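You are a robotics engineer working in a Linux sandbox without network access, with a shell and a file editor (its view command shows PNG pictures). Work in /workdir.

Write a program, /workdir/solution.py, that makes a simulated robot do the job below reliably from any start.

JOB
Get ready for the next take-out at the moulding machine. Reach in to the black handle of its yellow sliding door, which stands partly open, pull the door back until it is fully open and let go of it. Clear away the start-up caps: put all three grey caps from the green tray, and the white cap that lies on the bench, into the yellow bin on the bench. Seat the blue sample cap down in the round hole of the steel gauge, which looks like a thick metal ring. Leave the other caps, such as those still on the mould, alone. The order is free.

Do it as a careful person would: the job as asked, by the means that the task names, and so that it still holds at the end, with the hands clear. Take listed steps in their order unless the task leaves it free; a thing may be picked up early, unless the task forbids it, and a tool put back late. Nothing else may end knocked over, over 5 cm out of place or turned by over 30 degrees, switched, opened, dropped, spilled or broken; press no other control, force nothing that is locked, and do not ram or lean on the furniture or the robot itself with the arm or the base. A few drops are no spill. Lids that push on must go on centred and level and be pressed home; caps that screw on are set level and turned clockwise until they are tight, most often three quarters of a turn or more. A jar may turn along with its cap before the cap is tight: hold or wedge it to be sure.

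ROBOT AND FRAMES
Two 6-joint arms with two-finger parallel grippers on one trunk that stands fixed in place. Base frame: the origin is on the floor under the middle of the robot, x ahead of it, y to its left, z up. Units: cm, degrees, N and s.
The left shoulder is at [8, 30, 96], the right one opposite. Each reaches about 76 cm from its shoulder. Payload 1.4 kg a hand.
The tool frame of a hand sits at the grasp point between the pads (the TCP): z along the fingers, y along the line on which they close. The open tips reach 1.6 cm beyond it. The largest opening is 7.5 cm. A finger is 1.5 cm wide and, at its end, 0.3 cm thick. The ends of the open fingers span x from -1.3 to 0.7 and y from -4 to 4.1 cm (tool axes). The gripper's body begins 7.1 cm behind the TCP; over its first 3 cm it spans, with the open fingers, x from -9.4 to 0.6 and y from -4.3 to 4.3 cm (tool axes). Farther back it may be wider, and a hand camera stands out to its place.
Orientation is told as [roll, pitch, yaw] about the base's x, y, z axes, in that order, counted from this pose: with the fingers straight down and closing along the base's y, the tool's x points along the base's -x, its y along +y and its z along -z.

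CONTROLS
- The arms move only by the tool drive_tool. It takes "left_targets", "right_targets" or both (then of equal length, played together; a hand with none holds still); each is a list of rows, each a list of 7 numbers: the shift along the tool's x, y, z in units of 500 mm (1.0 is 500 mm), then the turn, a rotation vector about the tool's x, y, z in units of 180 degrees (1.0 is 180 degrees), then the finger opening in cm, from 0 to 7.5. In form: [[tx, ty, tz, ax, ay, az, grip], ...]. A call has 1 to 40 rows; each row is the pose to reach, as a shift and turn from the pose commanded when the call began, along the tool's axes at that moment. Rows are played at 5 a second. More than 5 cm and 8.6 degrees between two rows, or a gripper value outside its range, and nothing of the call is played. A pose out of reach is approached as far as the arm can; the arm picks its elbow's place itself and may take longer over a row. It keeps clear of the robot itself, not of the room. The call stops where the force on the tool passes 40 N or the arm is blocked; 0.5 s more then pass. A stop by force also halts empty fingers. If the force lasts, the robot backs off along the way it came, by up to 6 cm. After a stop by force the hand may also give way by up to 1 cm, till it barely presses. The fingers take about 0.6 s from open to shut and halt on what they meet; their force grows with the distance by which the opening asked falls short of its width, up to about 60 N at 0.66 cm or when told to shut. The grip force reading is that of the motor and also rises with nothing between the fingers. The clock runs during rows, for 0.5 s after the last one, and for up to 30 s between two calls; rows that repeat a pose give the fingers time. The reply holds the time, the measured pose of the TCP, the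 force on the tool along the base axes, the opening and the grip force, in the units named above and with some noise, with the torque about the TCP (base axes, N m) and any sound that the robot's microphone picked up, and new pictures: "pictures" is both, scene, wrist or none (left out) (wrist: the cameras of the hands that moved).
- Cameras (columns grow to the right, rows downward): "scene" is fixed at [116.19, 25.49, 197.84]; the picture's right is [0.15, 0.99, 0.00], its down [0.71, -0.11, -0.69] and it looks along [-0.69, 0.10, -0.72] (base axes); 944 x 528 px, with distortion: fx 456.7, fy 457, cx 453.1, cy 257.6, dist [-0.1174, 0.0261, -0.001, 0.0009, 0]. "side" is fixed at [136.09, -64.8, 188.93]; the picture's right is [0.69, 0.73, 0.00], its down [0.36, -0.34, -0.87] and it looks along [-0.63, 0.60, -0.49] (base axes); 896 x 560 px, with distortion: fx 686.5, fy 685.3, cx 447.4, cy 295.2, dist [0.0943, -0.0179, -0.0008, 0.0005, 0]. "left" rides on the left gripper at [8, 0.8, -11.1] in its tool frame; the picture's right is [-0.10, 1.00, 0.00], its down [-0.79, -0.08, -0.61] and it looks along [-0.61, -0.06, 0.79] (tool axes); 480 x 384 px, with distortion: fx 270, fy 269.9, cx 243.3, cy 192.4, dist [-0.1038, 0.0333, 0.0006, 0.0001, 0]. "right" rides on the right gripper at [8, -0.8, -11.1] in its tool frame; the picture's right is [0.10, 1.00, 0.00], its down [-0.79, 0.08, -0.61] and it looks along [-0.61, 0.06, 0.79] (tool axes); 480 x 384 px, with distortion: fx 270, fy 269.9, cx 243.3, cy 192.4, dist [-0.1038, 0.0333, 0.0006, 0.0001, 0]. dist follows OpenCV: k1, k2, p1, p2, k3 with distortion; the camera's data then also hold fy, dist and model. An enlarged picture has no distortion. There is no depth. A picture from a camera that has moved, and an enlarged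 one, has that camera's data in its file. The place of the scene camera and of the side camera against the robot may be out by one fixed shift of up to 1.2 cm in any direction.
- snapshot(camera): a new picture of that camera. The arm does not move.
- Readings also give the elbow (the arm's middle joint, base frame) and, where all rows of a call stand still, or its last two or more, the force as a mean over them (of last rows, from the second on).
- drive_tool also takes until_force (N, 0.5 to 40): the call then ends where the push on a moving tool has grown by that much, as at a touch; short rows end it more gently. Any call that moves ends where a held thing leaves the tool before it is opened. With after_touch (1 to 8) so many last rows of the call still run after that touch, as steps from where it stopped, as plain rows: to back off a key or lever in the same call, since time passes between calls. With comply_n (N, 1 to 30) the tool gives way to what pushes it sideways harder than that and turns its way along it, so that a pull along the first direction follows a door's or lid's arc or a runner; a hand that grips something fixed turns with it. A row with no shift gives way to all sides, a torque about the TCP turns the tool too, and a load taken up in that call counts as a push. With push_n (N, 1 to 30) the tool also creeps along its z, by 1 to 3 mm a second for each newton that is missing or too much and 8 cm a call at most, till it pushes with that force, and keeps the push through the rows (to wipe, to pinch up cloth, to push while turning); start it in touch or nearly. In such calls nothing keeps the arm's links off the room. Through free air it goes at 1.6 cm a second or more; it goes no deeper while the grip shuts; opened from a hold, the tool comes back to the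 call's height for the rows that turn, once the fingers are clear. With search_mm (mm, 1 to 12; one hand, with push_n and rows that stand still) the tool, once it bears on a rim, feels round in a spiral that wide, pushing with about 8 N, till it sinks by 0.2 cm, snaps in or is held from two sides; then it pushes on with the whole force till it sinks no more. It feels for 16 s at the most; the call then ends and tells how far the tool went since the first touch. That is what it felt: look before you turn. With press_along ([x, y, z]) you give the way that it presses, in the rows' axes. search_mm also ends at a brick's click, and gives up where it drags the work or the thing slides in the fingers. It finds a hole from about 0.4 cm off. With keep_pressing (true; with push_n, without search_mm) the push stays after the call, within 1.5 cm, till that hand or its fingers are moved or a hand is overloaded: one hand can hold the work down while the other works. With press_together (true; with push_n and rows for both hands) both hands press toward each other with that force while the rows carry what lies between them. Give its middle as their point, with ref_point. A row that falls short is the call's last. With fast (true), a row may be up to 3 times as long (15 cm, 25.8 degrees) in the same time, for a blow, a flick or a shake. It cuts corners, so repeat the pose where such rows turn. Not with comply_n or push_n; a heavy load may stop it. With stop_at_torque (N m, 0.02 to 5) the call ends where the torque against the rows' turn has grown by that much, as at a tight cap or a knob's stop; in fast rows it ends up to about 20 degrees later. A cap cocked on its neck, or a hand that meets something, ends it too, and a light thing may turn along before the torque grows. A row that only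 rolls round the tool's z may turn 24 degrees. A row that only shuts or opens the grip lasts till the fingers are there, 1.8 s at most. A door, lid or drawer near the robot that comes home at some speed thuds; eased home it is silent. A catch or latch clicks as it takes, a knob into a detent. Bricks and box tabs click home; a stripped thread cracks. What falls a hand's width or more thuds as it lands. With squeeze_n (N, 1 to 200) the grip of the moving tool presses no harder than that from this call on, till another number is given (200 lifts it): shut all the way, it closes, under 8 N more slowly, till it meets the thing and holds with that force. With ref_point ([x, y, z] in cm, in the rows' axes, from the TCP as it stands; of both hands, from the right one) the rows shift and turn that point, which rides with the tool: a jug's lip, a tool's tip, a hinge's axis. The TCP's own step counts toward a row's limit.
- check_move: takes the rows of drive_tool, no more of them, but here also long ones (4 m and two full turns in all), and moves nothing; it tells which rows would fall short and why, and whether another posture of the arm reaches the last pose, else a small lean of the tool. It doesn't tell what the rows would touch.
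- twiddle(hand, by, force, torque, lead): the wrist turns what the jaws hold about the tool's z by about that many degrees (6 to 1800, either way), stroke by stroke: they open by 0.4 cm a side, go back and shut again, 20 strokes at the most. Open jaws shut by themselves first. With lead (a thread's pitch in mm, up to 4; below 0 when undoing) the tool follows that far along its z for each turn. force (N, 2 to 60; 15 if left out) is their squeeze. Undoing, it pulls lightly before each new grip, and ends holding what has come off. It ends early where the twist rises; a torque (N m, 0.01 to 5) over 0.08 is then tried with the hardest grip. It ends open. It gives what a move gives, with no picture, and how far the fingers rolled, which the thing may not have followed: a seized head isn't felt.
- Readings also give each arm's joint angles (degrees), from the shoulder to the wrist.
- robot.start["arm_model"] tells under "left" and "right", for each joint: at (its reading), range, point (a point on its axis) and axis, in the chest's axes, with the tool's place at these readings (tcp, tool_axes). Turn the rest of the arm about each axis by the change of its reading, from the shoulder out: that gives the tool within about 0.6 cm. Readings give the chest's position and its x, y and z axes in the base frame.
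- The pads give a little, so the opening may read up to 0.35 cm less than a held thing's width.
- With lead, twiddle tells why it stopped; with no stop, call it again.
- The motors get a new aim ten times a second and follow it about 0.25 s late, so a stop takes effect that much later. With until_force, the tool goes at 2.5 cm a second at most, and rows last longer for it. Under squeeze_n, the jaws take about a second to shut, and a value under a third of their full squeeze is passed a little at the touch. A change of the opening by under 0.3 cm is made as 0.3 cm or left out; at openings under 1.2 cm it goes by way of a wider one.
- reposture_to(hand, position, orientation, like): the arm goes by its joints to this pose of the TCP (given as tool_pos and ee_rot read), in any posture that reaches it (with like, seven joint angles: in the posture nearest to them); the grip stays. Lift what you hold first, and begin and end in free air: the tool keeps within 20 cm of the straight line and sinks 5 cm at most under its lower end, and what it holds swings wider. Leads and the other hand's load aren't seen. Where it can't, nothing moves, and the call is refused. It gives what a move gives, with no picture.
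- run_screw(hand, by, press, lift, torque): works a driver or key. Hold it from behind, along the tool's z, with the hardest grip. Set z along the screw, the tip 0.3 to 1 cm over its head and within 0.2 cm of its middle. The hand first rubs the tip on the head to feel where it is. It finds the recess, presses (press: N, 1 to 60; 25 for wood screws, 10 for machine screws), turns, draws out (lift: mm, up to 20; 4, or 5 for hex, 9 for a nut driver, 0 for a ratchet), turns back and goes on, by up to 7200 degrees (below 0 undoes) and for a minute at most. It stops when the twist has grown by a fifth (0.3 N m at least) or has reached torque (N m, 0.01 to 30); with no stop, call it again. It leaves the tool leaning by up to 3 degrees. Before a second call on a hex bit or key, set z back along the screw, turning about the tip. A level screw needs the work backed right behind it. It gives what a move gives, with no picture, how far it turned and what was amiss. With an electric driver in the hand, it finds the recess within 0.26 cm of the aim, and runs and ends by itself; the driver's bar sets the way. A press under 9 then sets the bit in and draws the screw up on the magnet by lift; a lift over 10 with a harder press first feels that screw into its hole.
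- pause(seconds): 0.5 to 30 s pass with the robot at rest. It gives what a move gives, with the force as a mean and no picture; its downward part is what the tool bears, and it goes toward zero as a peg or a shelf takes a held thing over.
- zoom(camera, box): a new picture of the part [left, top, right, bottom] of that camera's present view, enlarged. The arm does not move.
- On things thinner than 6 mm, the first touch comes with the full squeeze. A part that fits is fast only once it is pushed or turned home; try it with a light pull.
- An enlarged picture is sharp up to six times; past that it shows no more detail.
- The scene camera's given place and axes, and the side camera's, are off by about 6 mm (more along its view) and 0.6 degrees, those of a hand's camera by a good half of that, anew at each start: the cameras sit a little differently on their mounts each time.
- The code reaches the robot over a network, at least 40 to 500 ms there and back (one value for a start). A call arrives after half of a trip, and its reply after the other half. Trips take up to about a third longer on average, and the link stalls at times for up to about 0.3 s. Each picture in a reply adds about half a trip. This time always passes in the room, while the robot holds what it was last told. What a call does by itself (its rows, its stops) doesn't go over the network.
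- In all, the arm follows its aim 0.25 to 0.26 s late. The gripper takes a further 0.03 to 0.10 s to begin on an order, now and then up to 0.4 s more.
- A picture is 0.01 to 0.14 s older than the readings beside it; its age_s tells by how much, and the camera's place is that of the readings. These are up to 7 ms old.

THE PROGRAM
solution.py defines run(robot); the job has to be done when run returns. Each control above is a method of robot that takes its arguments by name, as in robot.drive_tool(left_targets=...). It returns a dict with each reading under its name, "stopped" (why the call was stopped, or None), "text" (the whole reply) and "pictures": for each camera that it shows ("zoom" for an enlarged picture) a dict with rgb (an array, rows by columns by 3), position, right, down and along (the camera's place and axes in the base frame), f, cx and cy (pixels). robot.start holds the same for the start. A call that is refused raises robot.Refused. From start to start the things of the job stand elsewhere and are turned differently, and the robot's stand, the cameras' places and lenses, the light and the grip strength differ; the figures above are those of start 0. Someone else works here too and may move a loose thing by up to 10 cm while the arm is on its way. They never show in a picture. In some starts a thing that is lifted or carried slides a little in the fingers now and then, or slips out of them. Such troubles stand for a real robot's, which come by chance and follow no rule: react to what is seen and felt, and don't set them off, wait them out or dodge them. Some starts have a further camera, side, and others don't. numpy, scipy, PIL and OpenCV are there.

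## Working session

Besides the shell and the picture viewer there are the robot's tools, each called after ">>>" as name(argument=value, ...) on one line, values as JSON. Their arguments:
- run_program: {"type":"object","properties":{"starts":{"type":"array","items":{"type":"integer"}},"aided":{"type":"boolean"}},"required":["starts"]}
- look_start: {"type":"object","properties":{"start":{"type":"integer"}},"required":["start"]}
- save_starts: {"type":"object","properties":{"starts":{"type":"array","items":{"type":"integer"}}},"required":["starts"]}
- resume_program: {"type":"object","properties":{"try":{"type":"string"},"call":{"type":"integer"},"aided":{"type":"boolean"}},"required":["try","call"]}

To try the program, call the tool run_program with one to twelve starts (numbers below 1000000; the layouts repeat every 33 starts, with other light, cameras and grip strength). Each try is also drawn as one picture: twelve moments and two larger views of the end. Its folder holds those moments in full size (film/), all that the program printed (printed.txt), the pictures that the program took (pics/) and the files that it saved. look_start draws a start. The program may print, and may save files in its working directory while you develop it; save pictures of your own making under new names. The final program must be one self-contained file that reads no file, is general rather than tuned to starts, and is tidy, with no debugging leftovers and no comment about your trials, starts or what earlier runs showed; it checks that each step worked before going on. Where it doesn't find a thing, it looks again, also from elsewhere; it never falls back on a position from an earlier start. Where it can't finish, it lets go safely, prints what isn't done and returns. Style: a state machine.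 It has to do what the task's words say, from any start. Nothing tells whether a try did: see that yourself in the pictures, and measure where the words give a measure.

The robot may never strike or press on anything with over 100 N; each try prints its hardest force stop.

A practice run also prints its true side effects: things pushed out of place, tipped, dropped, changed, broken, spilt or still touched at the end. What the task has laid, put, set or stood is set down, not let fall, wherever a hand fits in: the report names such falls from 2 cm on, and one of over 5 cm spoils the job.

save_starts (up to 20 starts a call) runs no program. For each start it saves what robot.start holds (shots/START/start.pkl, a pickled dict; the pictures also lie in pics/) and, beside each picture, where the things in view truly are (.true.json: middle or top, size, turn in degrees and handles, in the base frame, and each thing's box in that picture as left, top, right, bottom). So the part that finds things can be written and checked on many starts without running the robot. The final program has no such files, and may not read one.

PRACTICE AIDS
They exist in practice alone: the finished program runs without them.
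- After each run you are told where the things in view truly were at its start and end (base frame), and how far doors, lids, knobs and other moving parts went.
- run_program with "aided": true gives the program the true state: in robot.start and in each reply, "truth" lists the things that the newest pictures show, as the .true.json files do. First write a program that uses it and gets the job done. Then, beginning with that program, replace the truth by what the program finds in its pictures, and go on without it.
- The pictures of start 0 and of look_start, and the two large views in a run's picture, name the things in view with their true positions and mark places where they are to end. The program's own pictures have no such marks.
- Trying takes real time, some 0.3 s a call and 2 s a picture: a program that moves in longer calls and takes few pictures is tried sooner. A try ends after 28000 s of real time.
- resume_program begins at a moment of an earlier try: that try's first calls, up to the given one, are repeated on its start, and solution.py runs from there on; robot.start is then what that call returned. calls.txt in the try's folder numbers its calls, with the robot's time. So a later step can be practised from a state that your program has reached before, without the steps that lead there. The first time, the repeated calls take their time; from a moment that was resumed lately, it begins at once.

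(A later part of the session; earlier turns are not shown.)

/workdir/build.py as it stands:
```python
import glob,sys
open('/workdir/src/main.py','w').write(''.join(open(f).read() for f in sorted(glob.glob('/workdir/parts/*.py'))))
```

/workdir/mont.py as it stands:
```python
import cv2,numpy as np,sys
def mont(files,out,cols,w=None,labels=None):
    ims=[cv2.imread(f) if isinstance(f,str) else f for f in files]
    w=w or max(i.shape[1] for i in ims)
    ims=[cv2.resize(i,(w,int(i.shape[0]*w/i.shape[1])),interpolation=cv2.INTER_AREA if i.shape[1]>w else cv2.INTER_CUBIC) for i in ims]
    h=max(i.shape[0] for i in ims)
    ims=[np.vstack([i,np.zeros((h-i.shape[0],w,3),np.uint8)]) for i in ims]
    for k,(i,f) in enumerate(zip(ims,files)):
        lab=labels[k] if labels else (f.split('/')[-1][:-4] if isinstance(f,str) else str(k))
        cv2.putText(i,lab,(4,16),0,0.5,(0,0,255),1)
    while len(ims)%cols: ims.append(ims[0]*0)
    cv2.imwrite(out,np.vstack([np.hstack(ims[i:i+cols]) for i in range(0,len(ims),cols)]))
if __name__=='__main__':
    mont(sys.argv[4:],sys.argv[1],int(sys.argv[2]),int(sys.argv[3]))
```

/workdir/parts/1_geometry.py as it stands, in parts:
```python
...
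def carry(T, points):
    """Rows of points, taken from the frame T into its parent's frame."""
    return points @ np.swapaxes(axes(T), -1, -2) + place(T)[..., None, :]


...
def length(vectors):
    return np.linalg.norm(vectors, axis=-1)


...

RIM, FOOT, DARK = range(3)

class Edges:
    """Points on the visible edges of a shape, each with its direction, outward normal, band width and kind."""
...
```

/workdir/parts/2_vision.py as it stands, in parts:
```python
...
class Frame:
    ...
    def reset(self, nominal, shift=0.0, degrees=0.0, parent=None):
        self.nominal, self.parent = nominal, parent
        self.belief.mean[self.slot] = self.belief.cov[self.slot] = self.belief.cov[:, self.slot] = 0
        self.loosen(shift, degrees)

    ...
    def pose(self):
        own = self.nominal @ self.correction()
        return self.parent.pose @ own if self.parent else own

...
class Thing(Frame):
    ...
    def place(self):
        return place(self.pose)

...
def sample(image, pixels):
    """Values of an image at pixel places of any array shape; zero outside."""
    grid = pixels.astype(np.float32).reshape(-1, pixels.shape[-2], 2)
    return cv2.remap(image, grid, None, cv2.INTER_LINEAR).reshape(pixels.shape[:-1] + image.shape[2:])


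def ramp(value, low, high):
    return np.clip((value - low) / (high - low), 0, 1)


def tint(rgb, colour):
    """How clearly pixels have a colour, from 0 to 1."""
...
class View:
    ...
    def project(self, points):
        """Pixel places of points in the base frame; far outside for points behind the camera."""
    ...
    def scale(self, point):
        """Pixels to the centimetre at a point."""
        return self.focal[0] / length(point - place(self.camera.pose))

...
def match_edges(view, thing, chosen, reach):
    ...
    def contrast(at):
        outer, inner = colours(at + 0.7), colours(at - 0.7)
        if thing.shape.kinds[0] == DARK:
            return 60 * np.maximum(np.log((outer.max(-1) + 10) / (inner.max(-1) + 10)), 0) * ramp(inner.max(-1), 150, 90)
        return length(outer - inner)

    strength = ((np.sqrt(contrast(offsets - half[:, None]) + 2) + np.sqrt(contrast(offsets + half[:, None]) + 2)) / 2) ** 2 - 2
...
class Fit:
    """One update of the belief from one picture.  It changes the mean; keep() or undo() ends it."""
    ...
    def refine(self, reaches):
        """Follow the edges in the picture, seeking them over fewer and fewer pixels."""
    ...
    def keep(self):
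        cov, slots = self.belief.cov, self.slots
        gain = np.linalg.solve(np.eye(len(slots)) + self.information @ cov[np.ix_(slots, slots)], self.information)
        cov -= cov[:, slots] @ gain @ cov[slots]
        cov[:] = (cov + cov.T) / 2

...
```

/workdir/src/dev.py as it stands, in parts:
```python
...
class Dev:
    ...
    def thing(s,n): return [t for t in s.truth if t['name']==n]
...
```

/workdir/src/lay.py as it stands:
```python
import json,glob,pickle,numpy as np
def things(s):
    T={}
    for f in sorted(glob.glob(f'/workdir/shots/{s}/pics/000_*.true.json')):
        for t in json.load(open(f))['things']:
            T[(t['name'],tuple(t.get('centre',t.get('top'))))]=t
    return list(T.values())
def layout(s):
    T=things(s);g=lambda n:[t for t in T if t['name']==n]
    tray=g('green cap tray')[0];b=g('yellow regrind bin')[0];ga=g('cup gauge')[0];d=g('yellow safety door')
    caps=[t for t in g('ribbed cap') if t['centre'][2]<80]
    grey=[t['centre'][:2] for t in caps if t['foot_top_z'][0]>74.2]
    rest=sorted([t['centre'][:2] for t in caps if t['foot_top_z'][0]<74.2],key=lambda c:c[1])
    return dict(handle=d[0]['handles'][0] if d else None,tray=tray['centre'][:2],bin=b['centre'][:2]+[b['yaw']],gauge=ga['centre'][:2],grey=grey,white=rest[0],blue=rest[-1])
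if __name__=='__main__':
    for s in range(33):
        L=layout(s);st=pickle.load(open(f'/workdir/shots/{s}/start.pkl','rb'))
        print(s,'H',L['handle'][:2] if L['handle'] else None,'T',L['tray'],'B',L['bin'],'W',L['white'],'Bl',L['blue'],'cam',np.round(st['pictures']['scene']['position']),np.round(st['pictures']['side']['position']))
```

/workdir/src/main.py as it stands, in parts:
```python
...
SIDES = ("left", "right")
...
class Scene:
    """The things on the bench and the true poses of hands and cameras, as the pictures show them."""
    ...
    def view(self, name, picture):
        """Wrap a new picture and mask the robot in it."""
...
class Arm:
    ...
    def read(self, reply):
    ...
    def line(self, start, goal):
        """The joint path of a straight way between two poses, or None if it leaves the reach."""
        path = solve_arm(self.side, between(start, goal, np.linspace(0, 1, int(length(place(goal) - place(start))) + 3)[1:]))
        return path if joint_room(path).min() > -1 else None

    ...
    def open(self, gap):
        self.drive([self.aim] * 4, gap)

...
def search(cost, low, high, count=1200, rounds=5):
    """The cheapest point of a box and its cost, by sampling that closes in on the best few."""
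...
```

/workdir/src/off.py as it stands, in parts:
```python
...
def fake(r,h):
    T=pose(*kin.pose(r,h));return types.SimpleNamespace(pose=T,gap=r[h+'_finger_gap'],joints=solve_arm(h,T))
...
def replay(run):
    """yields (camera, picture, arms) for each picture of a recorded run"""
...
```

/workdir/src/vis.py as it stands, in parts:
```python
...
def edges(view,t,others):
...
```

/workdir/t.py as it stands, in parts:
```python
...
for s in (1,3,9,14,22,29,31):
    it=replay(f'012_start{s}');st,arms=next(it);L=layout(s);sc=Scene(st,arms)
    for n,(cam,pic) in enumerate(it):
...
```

```bash
cd /workdir && python3 - <<'E'
import numpy as np
np.set_printoptions(precision=2,suppress=True,linewidth=170)
R=np.load('rows.npy')
print(np.unique(R[:,0]),np.unique(R[:,1]))
print(R[(R[:,3]==1)&(R[:,5]<0.76)])
print(R[(R[:,3]==0)&(R[:,5]>0.58)])
E
python3 mont.py v/a.png 4 480 runs/012_start1/pics/006_left.png runs/012_start1/pics/011_left.png runs/012_start1/pics/014_left.png runs/012_start1/pics/008_zoom.png runs/012_start9/pics/006_left.png runs/012_start9/pics/011_left.png runs/012_start9/pics/014_left.png runs/012_start9/pics/008_zoom.png runs/012_start3/pics/006_left.png runs/012_start3/pics/011_left.png runs/012_start3/pics/014_left.png runs/012_start3/pics/008_zoom.png; ls runs/012_start{3,9}/pics/*.png
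```

```text
[ 1.  3.  9. 14. 22. 29. 31.] [ 2.  5.  6.  9. 10. 11. 12. 13. 14.]
[[ 3.    2.    1.    1.    0.8   0.76  0.67  1.   38.25 38.    9.85  0.  ]
 [ 3.    6.    1.    1.    0.63  0.76  0.2   1.   38.   37.75  6.63  0.  ]
 [ 9.    6.    1.    1.    0.71  0.76  0.92  1.   53.5  36.    6.66  1.  ]
 [14.   11.    0.    1.    0.68  0.75  0.97  1.   51.25 36.    7.61  0.  ]
 [22.    6.    1.    1.    0.65  0.72  0.92  1.   47.75 60.5   7.39  1.  ]
 [22.    6.    1.    1.    0.64  0.72  0.52  1.   48.5  30.75  7.76  0.  ]
 [22.    6.    1.    1.    0.6   0.63  0.59  1.   54.   37.75  7.82  0.  ]
 [22.    6.    1.    1.    0.57  0.66  0.01  1.   47.5  37.5   7.67  0.  ]
 [29.    5.    1.    1.    0.72  0.72  0.93  1.   61.25 47.5   5.46  1.  ]
 [29.    9.    0.    1.    0.7   0.73  0.97  0.94 73.75 34.    7.1   0.  ]
 [31.    2.    1.    1.    0.79  0.75  0.7   1.   37.   39.75  9.84  1.  ]]
[[  1.     2.     0.     0.     0.58   0.6    0.6    0.79  48.25  25.25   8.86   0.  ]
 [  9.     5.     1.     0.     0.58   0.6   -0.01   0.75  20.    36.75   7.95   0.  ]
 [  9.     6.     0.     0.     0.54   0.59  -0.14   0.82  58.75  13.5    7.38   0.  ]
 [  9.    11.     1.     0.     0.34   0.6    0.61   0.85  69.75 -34.75   4.36   0.  ]
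 [  9.    13.     1.     0.     0.39   0.64    nan   0.71  81.75  21.25   4.25   0.  ]
 [ 14.     2.     0.     0.     0.58   0.6    0.83   0.81  38.75  24.     9.88   0.  ]
 [ 14.     5.     0.     0.     0.54   0.62   0.19   0.9   39.5   16.25   6.39   0.  ]
 [ 14.     5.     1.     0.     0.42   0.59   0.04   1.    29.5  -11.25   6.09   0.  ]
 [ 14.     6.     0.     0.     0.58   0.58   0.25   1.    34.25   1.5    9.81   0.  ]
 [ 14.     9.     1.     0.     0.39   0.65   0.57   0.73  82.75  25.5    4.32   0.  ]
 [ 22.     9.     1.     0.     0.47   0.63  -0.     1.    83.    57.75   4.89   0.  ]
 [ 29.     2.     1.     0.     0.61   0.68   0.67   0.58  32.    24.75  10.15   0.  ]
 [ 29.     5.     0.     0.     0.56   0.61   0.28   0.9   61.25  14.75   6.     0.  ]
 [ 29.     5.     1.     0.     0.6    0.64   0.64   1.    18.    38.     4.8    0.  ]
 [ 29.    13.     1.     0.     0.52   0.62    nan   0.54  45.   -20.25  10.02   0.  ]
 [ 31.     5.     0.     0.     0.54   0.58  -0.06   0.88  45.25  38.5    6.68   0.  ]
 [ 31.    13.     0.     0.     0.52   0.68    nan   0.6   45.75  34.     5.61   0.  ]
 [ 31.    13.     1.     0.     0.7    0.69   0.9    1.    35.25  34.25   6.08   1.  ]
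 [ 31.    13.     1.     0.     0.45   0.68   0.5    0.65  52.5   43.     4.67   0.  ]
 [ 31.    13.     1.     0.     0.31   0.61   0.68   0.71  86.5   30.75   3.62   0.  ]]
runs/012_start3/pics/000_left.png
runs/012_start3/pics/000_right.png
runs/012_start3/pics/000_scene.png
runs/012_start3/pics/000_side.png
runs/012_start3/pics/006_left.png
runs/012_start3/pics/007_zoom.png
runs/012_start3/pics/009_zoom.png
runs/012_start3/pics/011_left.png
runs/012_start3/pics/014_left.png
runs/012_start3/pics/018_left.png
runs/012_start3/pics/020_left.png
runs/012_start3/pics/023_left.png
runs/012_start3/pics/025_left.png
runs/012_start3/pics/030_right.png
runs/012_start3/pics/032_right.png
runs/012_start9/pics/000_left.png
runs/012_start9/pics/000_right.png
runs/012_start9/pics/000_scene.png
runs/012_start9/pics/000_side.png
runs/012_start9/pics/006_left.png
runs/012_start9/pics/007_zoom.png
runs/012_start9/pics/009_zoom.png
runs/012_start9/pics/011_left.png
runs/012_start9/pics/014_left.png
runs/012_start9/pics/018_left.png
runs/012_start9/pics/020_left.png
runs/012_start9/pics/023_left.png
runs/012_start9/pics/025_left.png
runs/012_start9/pics/030_right.png
runs/012_start9/pics/032_right.png[ WARN:0@0.069] global loadsave.cpp:275 findDecoder imread_('runs/012_start9/pics/008_zoom.png'): can't open/read file: check file path/integrity
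[ WARN:0@0.091] global loadsave.cpp:275 findDecoder imread_('runs/012_start3/pics/008_zoom.png'): can't open/read file: check file path/integrity
Traceback (most recent call last):
  File "/workdir/mont.py", line 14, in <module>
    mont(sys.argv[4:],sys.argv[1],int(sys.argv[2]),int(sys.argv[3]))
    ~~~~^^^^^^^^^^^^^^^^^^^^^^^^^^^^^^^^^^^^^^^^^^^^^^^^^^^^^^^^^^^^
  File "/workdir/mont.py", line 5, in mont
    ims=[cv2.resize(i,(w,int(i.shape[0]*w/i.shape[1])),interpolation=cv2.INTER_AREA if i.shape[1]>w else cv2.INTER_CUBIC) for i in ims]
                             ^^^^^^^
AttributeError: 'NoneType' object has no attribute 'shape'
```

View /workdir/v/a.png

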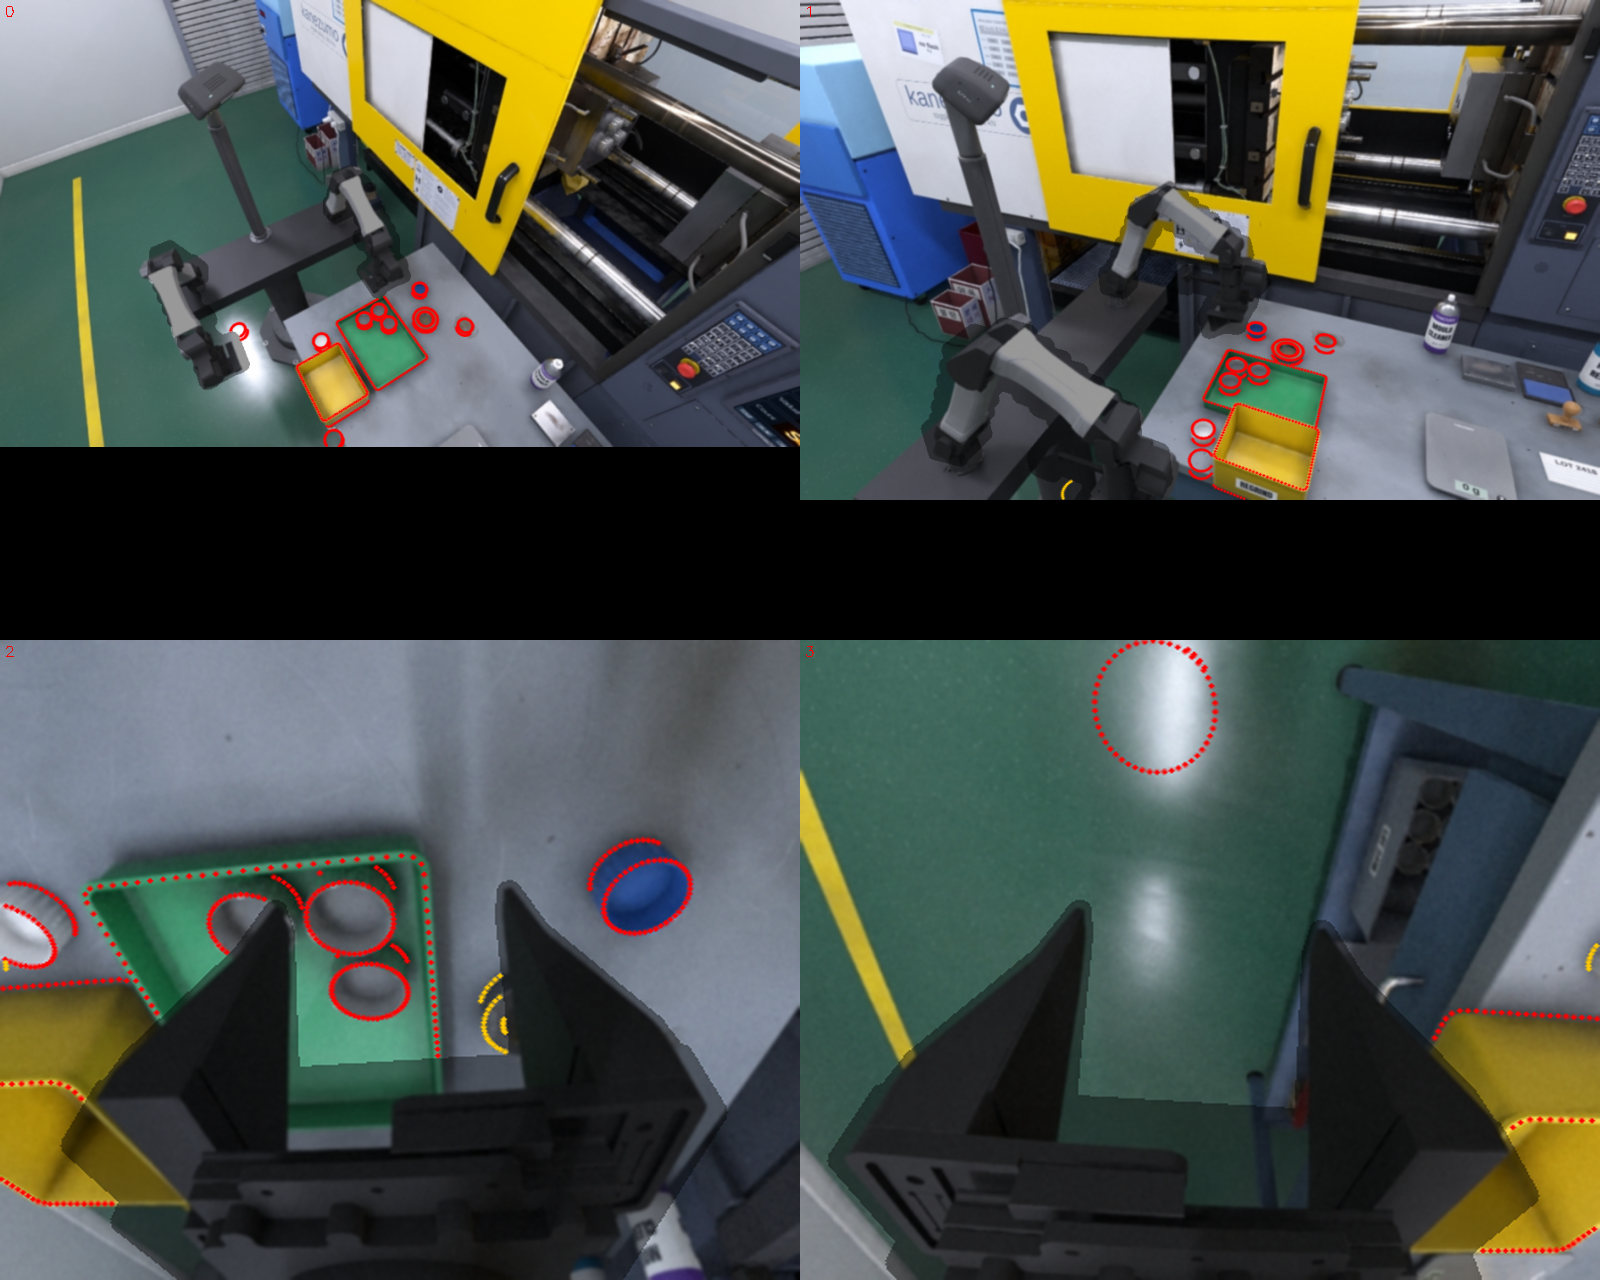

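```bash
cd /workdir && f=""; for s in 1 9 3 29; do f="$f runs/012_start$s/pics/006_left.png runs/012_start$s/pics/011_left.png runs/012_start$s/pics/014_left.png"; done; python3 mont.py v/a.png 3 440 $f
```

```text
[ WARN:0@0.081] global loadsave.cpp:275 findDecoder imread_('runs/012_start29/pics/014_left.png'): can't open/read file: check file path/integrity
Traceback (most recent call last):
  File "/workdir/mont.py", line 14, in <module>
    mont(sys.argv[4:],sys.argv[1],int(sys.argv[2]),int(sys.argv[3]))
    ~~~~^^^^^^^^^^^^^^^^^^^^^^^^^^^^^^^^^^^^^^^^^^^^^^^^^^^^^^^^^^^^
  File "/workdir/mont.py", line 5, in mont
    ims=[cv2.resize(i,(w,int(i.shape[0]*w/i.shape[1])),interpolation=cv2.INTER_AREA if i.shape[1]>w else cv2.INTER_CUBIC) for i in ims]
                             ^^^^^^^
AttributeError: 'NoneType' object has no attribute 'shape'
```

View /workdir/v/a.png

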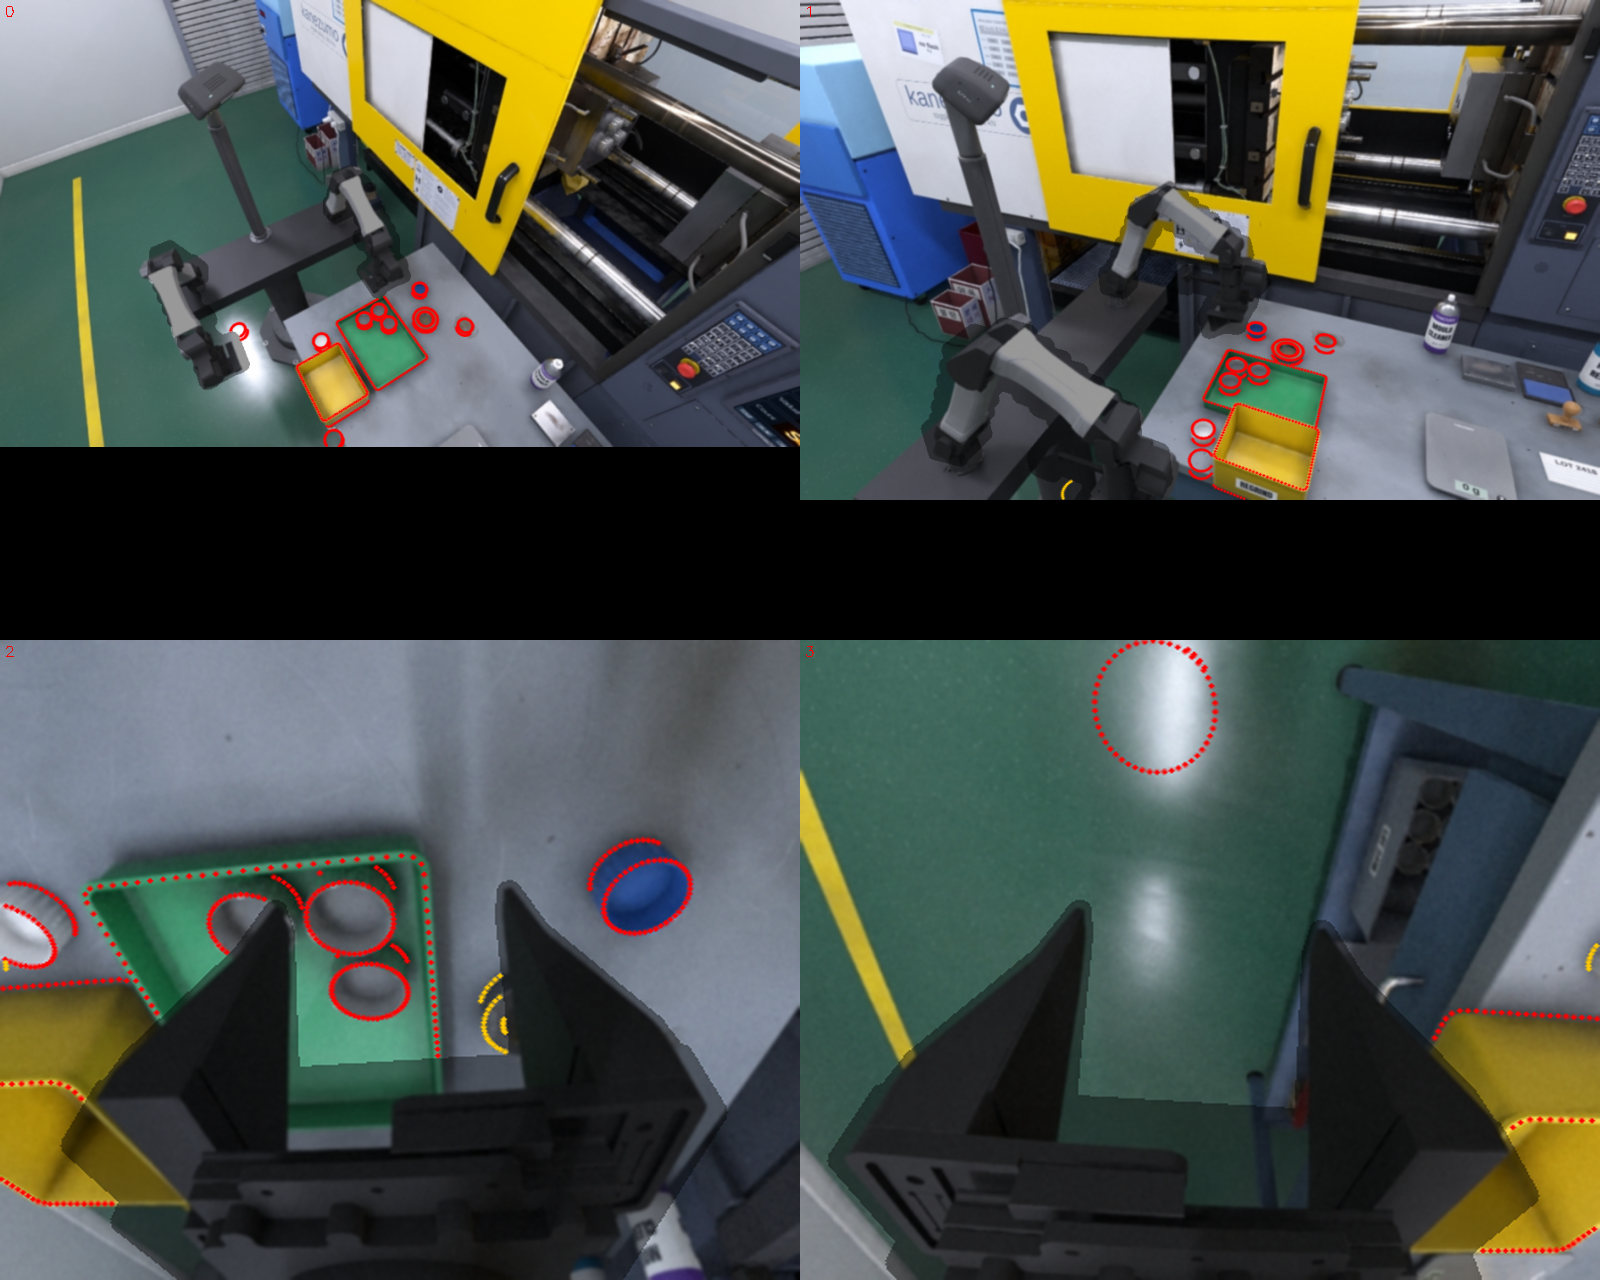

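```bash
cd /workdir && f=""; for s in 1 9 3 29; do f="$f $(ls runs/012_start$s/pics/*_left.png | sed -n 2,4p)"; done; python3 mont.py v/b.png 3 440 $f; echo $f
```

```text
runs/012_start1/pics/006_left.png runs/012_start1/pics/011_left.png runs/012_start1/pics/014_left.png runs/012_start9/pics/006_left.png runs/012_start9/pics/011_left.png runs/012_start9/pics/014_left.png runs/012_start3/pics/006_left.png runs/012_start3/pics/011_left.png runs/012_start3/pics/014_left.png runs/012_start29/pics/006_left.png runs/012_start29/pics/011_left.png runs/012_start29/pics/013_left.png
```

View /workdir/v/b.png

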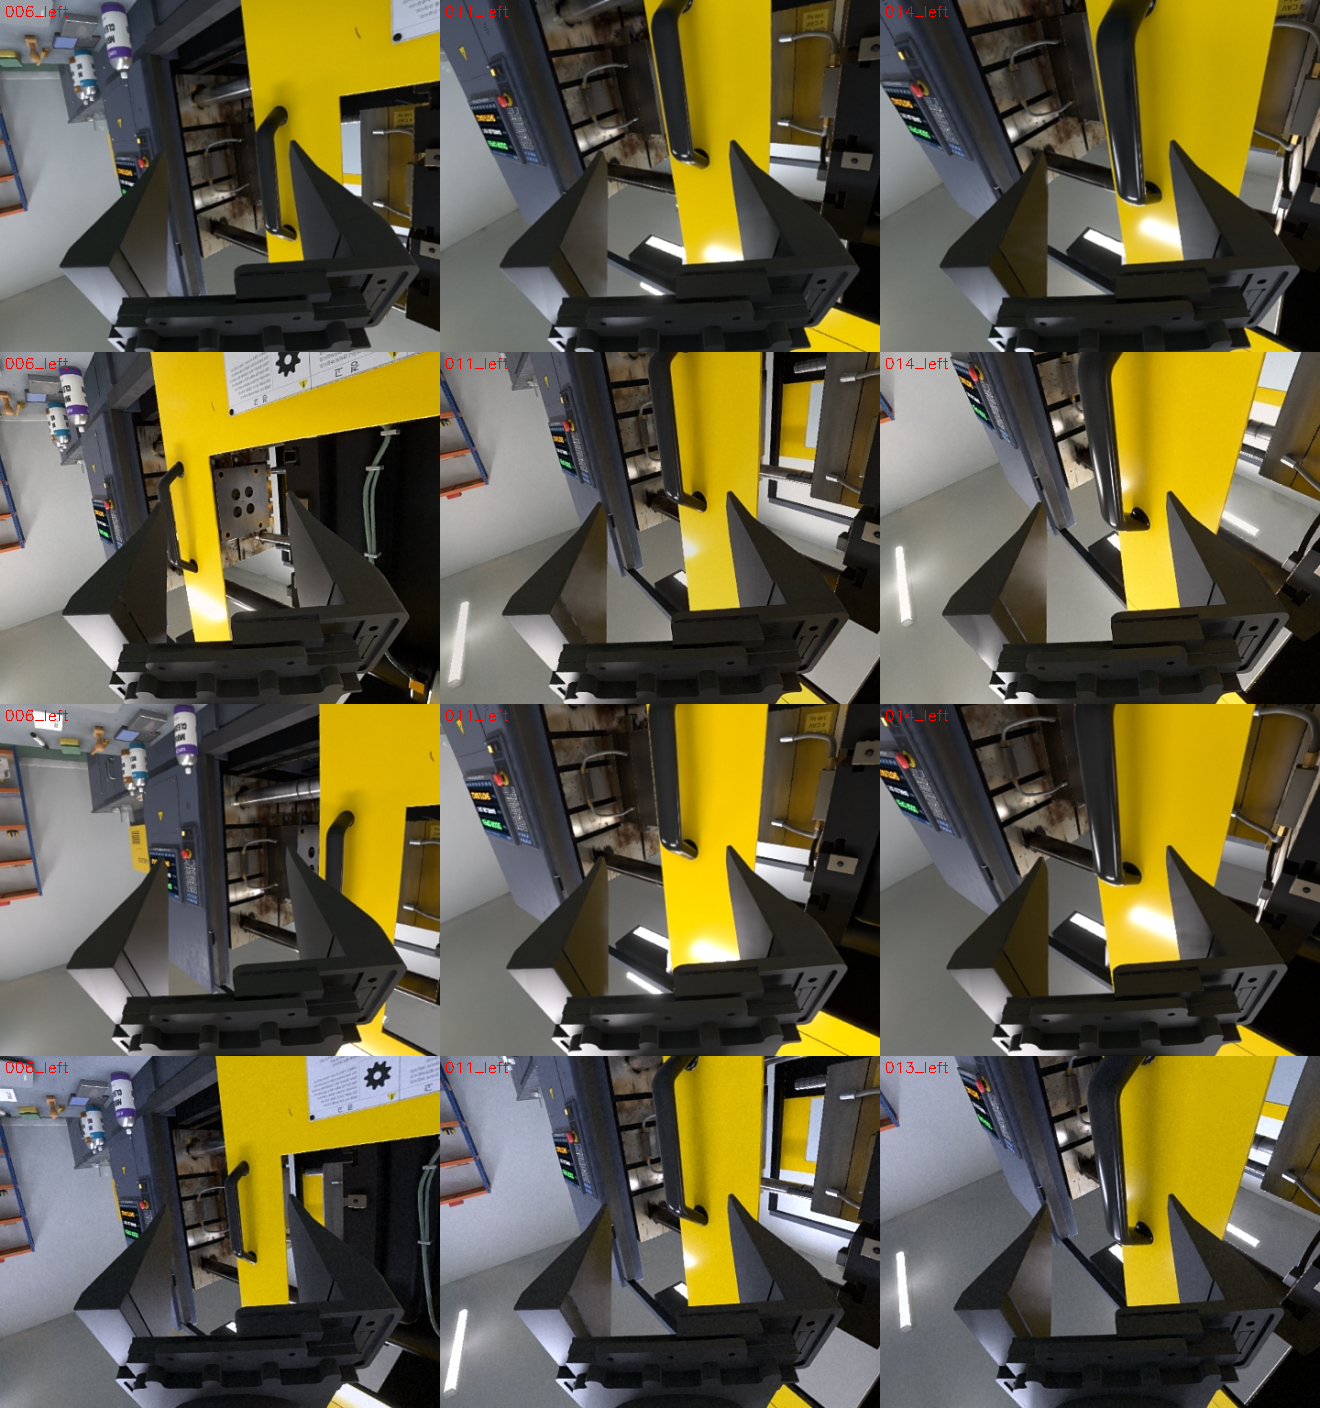

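```bash
cd /workdir && python3 - <<'E'
import sys;sys.path.insert(0,'src')
from lay import *
for s in (0,9): print([t for t in things(s) if 'door' in t['name']])
E
cat > /tmp/d1.py <<'E'
import sys;sys.path.insert(0,'/workdir/src')
from off import *
ims=[]
for s,cam in((32,'side'),(27,'side'),(0,'side'),(8,'side'),(3,'scene'),(1,'scene')):
    st=pickle.load(open(f'/workdir/shots/{s}/start.pkl','rb'));arms={h:fake(st,h) for h in SIDES};sc=Scene(st,arms)
    v=sc.view(cam,st['pictures'][cam]);H=np.array(layout(s)['handle'])
    # rectify on the door plane
    x,z=np.meshgrid(np.arange(-40,15,0.125),np.arange(45,-45,-0.125))
    im=sample(np.asarray(st['pictures'][cam]['rgb'],np.float32),v.project(H+np.stack([x,x*0+4.6,z],-1))).astype(np.uint8)[...,::-1].copy()
    for X in(5.3,-10.8,0): cv2.line(im,(int((X+40)*8),0),(int((X+40)*8),720),(0,0,255),1)
    for Z in(83,109,157,111.2,133.5): cv2.line(im,(0,int((45-Z+122.2)*8)),(440,int((45-Z+122.2)*8)),(0,0,255),1)
    ims.append(im)
cv2.imwrite('/workdir/v/b.png',np.vstack([np.hstack(ims[:3]),np.hstack(ims[3:])]))
E
python3 /tmp/d1.py
```

```text
[{'name': 'yellow safety door', 'centre': [6.4, 70.6, 151.0], 'handles': [[54.2, 65.3, 122.2]], 'moves': 'slides', 'axis': [-1.0, 0.0, 0.0], 'now': 50.0, 'shut_open': [0.0, 82.0], 'box': [350, -3, 696, 374]}]
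[{'name': 'yellow safety door', 'centre': [26.4, 45.6, 151.0], 'handles': [[74.2, 40.3, 122.2]], 'moves': 'slides', 'axis': [-1.0, 0.0, 0.0], 'now': 50.0, 'shut_open': [0.0, 82.0], 'box': [52, -13, 567, 285]}]
```

View /workdir/v/b.png

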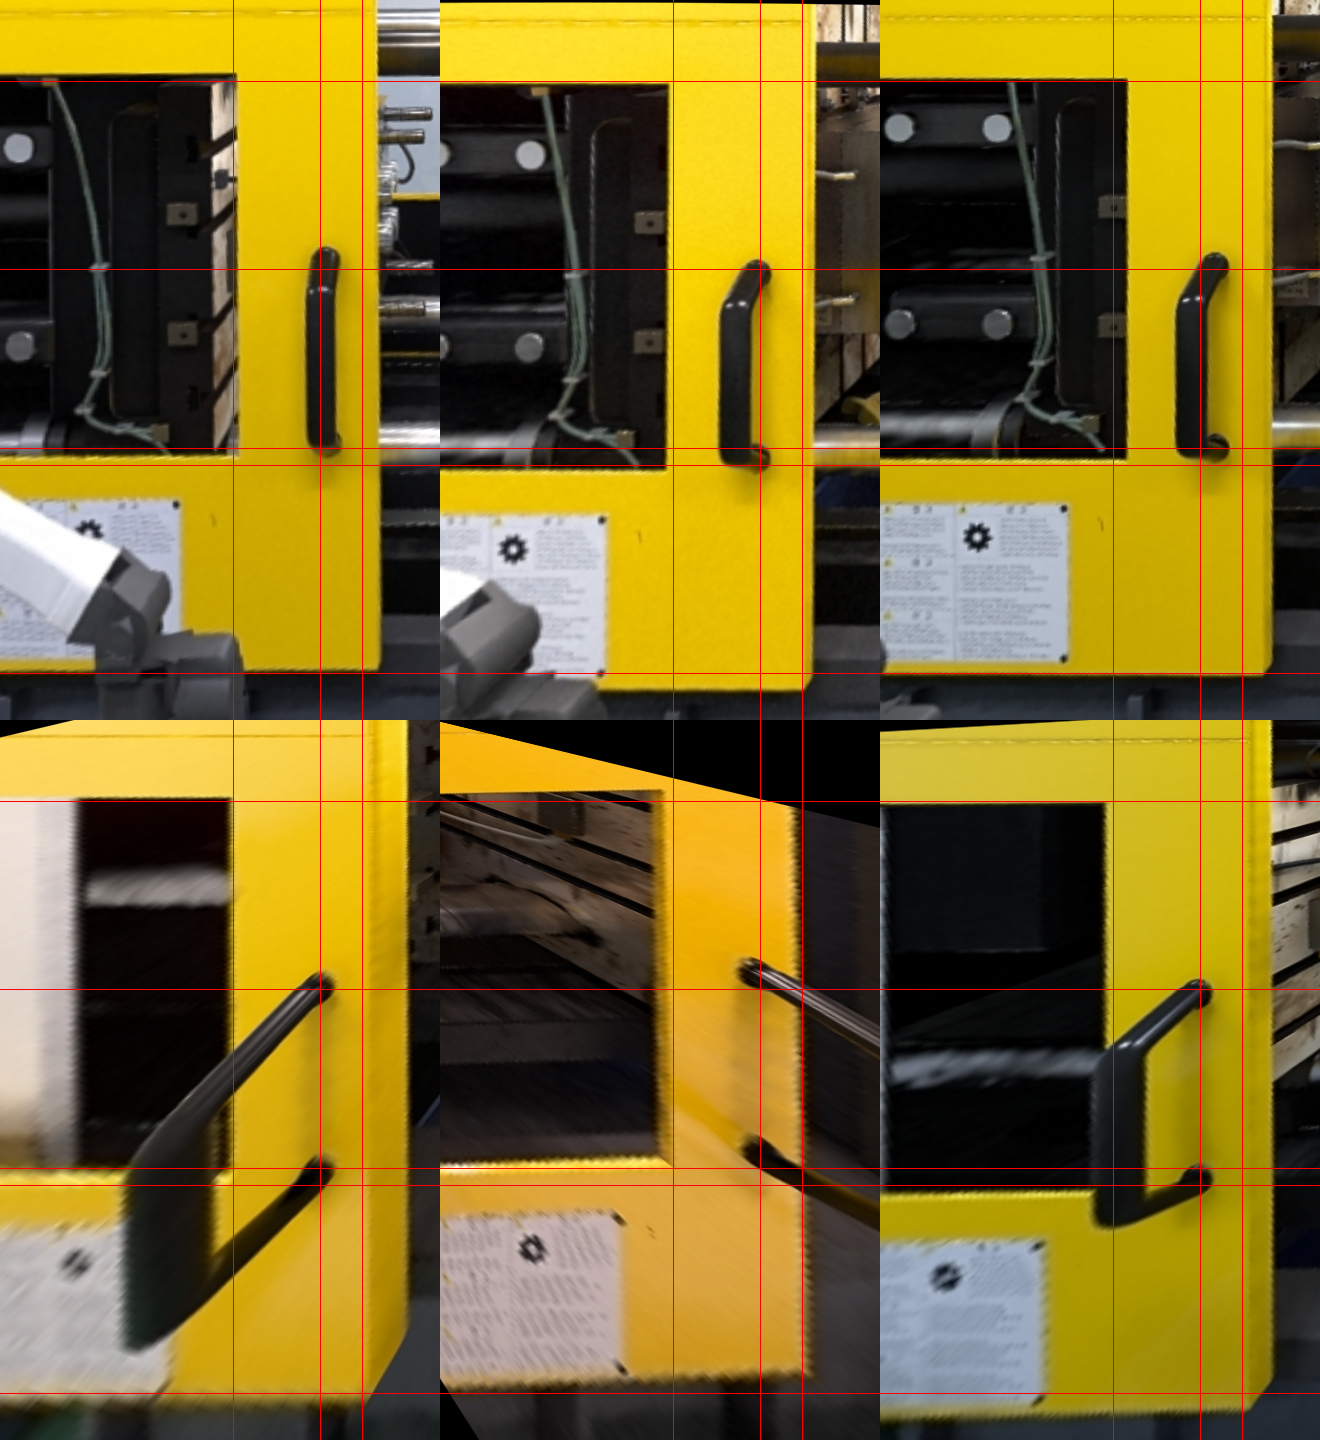

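```bash
cd /workdir && python3 - <<'E'
import re
p='parts/1_geometry.py';s=open(p).read()
s=s.replace("RIM, FOOT, DARK = range(3)","RIM, FOOT, DARK, PAINT = range(4)")
open(p,'w').write(s)
p='parts/2_vision.py';s=open(p).read()
s=s.replace("""        return length(outer - inner)
""","""        if thing.shape.kinds[0] == PAINT:
            return np.maximum((inner - outer) @ (0.5, 0.5, -1.0), 0)
        return length(outer - inner)
""")
open(p,'w').write(s)
E
cat > parts/3_door.py <<'E'


# ----------------------------------------------------------------------------- the door

class Door(Frame):
    """The sliding door.  Its frame has the base's axes and lies in the middle of the handle's bar."""

    HEIGHT = 122.2                                      # of the bar's middle above the floor
    FACE, FRONT, WINDOW = 4.6, 5.8, -10.5               # y of the yellow face; x of its front edge and of the window
    BOTTOM, SILL, LINTEL = -39.2, -13.0, 35.0           # z of the door's lower edge and of the window's edges
    HANDLE = np.array([[0, 4.6, -11.0], [0, 0, -8.0], [0, 0, 8.0], [0, 4.6, 11.0]])
    RADIUS = 1.5

    def __init__(self, belief):
        super().__init__(belief, pose())
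        self.shape, self.wall = None, None

    @classmethod
    def borders(cls, step):
        """Points along the borders of the yellow face, and their outward normals."""
        lines = (((cls.FRONT, cls.BOTTOM + 2), (cls.FRONT, cls.LINTEL), (1, 0)),
                 ((cls.WINDOW, cls.SILL + 2), (cls.WINDOW, cls.LINTEL - 2), (-1, 0)),
                 ((cls.WINDOW - 2, cls.SILL), (cls.WINDOW - 25, cls.SILL), (0, 1)),
                 ((cls.WINDOW - 2, cls.LINTEL), (cls.WINDOW - 15, cls.LINTEL), (0, -1)),
                 ((cls.FRONT - 2, cls.BOTTOM), (cls.FRONT - 17, cls.BOTTOM), (0, -1)))
        rows = np.vstack([np.linspace((*a, *normal), (*b, *normal), int(length(np.subtract(b, a)) / step) + 1)
                          for a, b, normal in lines])
        return np.insert(rows[:, :2], 1, cls.FACE, 1), np.insert(rows[:, 2:], 1, 0, 1)

    @classmethod
    def spine(cls, step):
        """Points along the middle of the handle, and its direction at each."""
        pieces = [(np.linspace(a, b, int(length(b - a) / step) + 2)[1:-1], (b - a) / length(b - a))
                  for a, b in zip(cls.HANDLE, cls.HANDLE[1:])]
        return np.vstack([points for points, _ in pieces]), np.vstack([points * 0 + way for points, way in pieces])

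    def outline(self, eye):
        """The edges of the yellow paint, as seen from a point in the door's frame."""
        points, normals = self.borders(1.2)
        sight = (eye - points) / length(eye - points)[:, None]
        spine, along = self.spine(0.7)
        open_view = length(np.cross(spine - points[:, None], sight[:, None])).min(1) > self.RADIUS + 0.5
        rows = [np.c_[points, np.cross(normals, (0, 1, 0)), normals][open_view]]
        aside = np.cross(along, eye - spine)
        aside /= length(aside)[:, None]
        for normals in (aside, -aside):
            points = spine - self.RADIUS * normals
            behind = eye + (points - eye) * ((self.FACE - eye[1]) / (points[:, 1] - eye[1]))[:, None]
            sight = (eye - points) / length(eye - points)[:, None]
            alone = length(np.cross(spine - points[:, None], sight[:, None])).min(1) > self.RADIUS - 0.1
            rows.append(np.c_[points, along, normals][alone & (behind[:, 0] < self.FRONT - 0.4) & (behind[:, 0] > self.WINDOW + 0.4)])
        rows = np.vstack(rows)
        return Edges([np.c_[rows, np.tile((0, PAINT), (len(rows), 1))]])

    def seek(self, view, low, high):
        """The best match, from 0 to 1, of the door's pattern of yellow for a handle in a box, and that place."""
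        paint = tint(view.image, "yellow") * ramp(view.image.max(-1), 50, 90) * 2 - 1
        layers = np.dstack([cv2.GaussianBlur(paint, (0, 0), 1.5) * view.free, view.free])
        points, normals = self.borders(4.0)
        spine = self.spine(1.5)[0]
        probes = np.vstack([points + k * normals for k in (-1.0, -4.0, 1.5, 4.5)] + [spine])
        signs = np.r_[np.repeat((1, 1, -1, -1), len(points)), np.full(len(spine), -2)]

        def cost(places):
            seen = sample(layers, view.project(places[:, None] + probes))
            return -(seen[..., 0] @ signs) / np.maximum(seen[..., 1] @ np.abs(signs) + 15, 90)

        at, least = search(cost, low, high, 2400, 6)
        return -least, at

    def observe(self, view, low, high):
        """Find the handle in a box of places; a hand's camera also fits the edges.  Tells whether it is seen."""
        score, at = self.seek(view, (*low, self.HEIGHT - 2.5), (*high, self.HEIGHT + 2.5))
        if score < 0.55:
            return False
        self.reset(pose(at), 1.5)
        if view.camera.parent:
            reach = 1.2 * view.scale(at)
            for reaches in ((reach, reach / 2), (reach / 2, 3, 2)):
                self.shape = self.outline(place(view.camera.pose) - place(self.pose))
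                fit = Fit(view, [self]).refine(reaches)
            fit.keep()
        self.wall = self.pose[1, 3] + 3.0
        return True

    def clearance(self, points):
        """Distance of points from the machine's side and from the handle."""
        x, y, z = np.moveaxis(points - place(self.pose).astype(points.dtype), -1, 0)
        return np.minimum(3.0 - y, np.hypot(np.hypot(x, np.minimum(y, 0)), np.maximum(np.abs(z) - 11, 0)) - self.RADIUS)
E
python3 build.py
cat > /tmp/d2.py <<'E'
import sys;sys.path.insert(0,'/workdir/src')
from off import *
ims=[]
for s in (1,9,3,29,14,22,31):
    g=replay(f'012_start{s}');st,arms=next(g);sc=Scene(st,arms);H=np.array(layout(s)['handle']);n=0
    for cam,p in g:
        v=sc.view(cam,p)
        if cam=='left': n+=1
        if cam=='left' and 2<=n<=4:
            d=Door(sc.belief);t=time.time()
            lo,hi=((35,30),(85,80)) if n==2 else (H[:2]-5,H[:2]+5)
            score,at=d.seek(v,(*lo,119.7),(*hi,124.7));t=time.time()-t
            ok=d.observe(v,lo,hi)
            print(s,n,round(score,2),at-H,place(d.pose)-H,round(t,2))
            if ok:
                k=1;im=v.image.astype(np.uint8)[...,::-1].copy()
                for u in v.project(carry(d.pose,d.shape.points)): cv2.circle(im,tuple((u*8).astype(int).tolist()),8,(0,0,255),-1,cv2.LINE_AA,3)
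                ims.append(im)
        if n==4:break
mont(ims[:9],'/workdir/v/b.png',3,480)
E
python3 /tmp/d2.py
```

```text
1 2 0.68 [-0.93 -2.23 -0.4 ] [-2.16 -1.6   1.32] 0.11
1 3 0.7 [-3.4  -3.04 -0.48] [-1.97 -0.72  1.  ] 0.09
1 4 0.69 [-2.12 -1.51  1.65] [-1.98 -0.57  0.7 ] 0.1
9 2 0.77 [-2.71 -1.02 -1.46] [-1.86  0.43 -0.52] 0.1
9 3 0.73 [-1.39  0.45 -0.05] [-1.41 -0.5  -0.34] 0.11
9 4 0.73 [-0.96  0.6   0.11] [-0.74 -0.3  -0.51] 0.1
3 2 0.74 [ 0.08  0.04  1.42] [-1.49 -1.45  0.43] 0.11
3 3 0.65 [ 0.19 -0.12 -1.46] [-0.81 -0.6  -0.91] 0.12
3 4 0.68 [-0.67 -0.35 -1.52] [ 0.   -0.61 -1.16] 0.13
29 2 0.75 [-1.81 -1.55 -1.51] [-2.38 -1.45  0.27] 0.1
29 3 0.71 [-1.79 -0.05  1.23] [-1.71 -0.65  0.79] 0.1
29 4 0.7 [-0.84 -0.13  1.81] [-1.13 -0.4   0.6 ] 0.1
14 2 0.66 [-1.21 -2.8  -1.81] [-2.2  -1.65  0.98] 0.1
14 3 0.68 [-1.18 -0.21  1.31] [-1.83 -0.42  0.87] 0.11
14 4 0.64 [-2.43 -1.75  1.34] [-1.75 -0.18  0.81] 0.12
22 2 0.7 [ 0.44  0.34  1.02] [-1.74 -1.63  0.29] 0.12
22 3 0.68 [-0.45 -0.71  0.69] [-1.07 -0.67 -0.2 ] 0.11
22 4 0.66 [-1.5  -0.98 -1.77] [-0.52 -0.67 -0.65] 0.13
31 2 0.72 [-0.76 -1.39  1.87] [-2.38 -2.05  0.82] 0.11
31 3 0.68 [-1.76  0.48  1.15] [-2.36 -0.65  1.28] 0.11
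31 4 0.63 [-2.9  -0.32 -0.1 ] [-1.99 -0.71  0.63] 0.11
```

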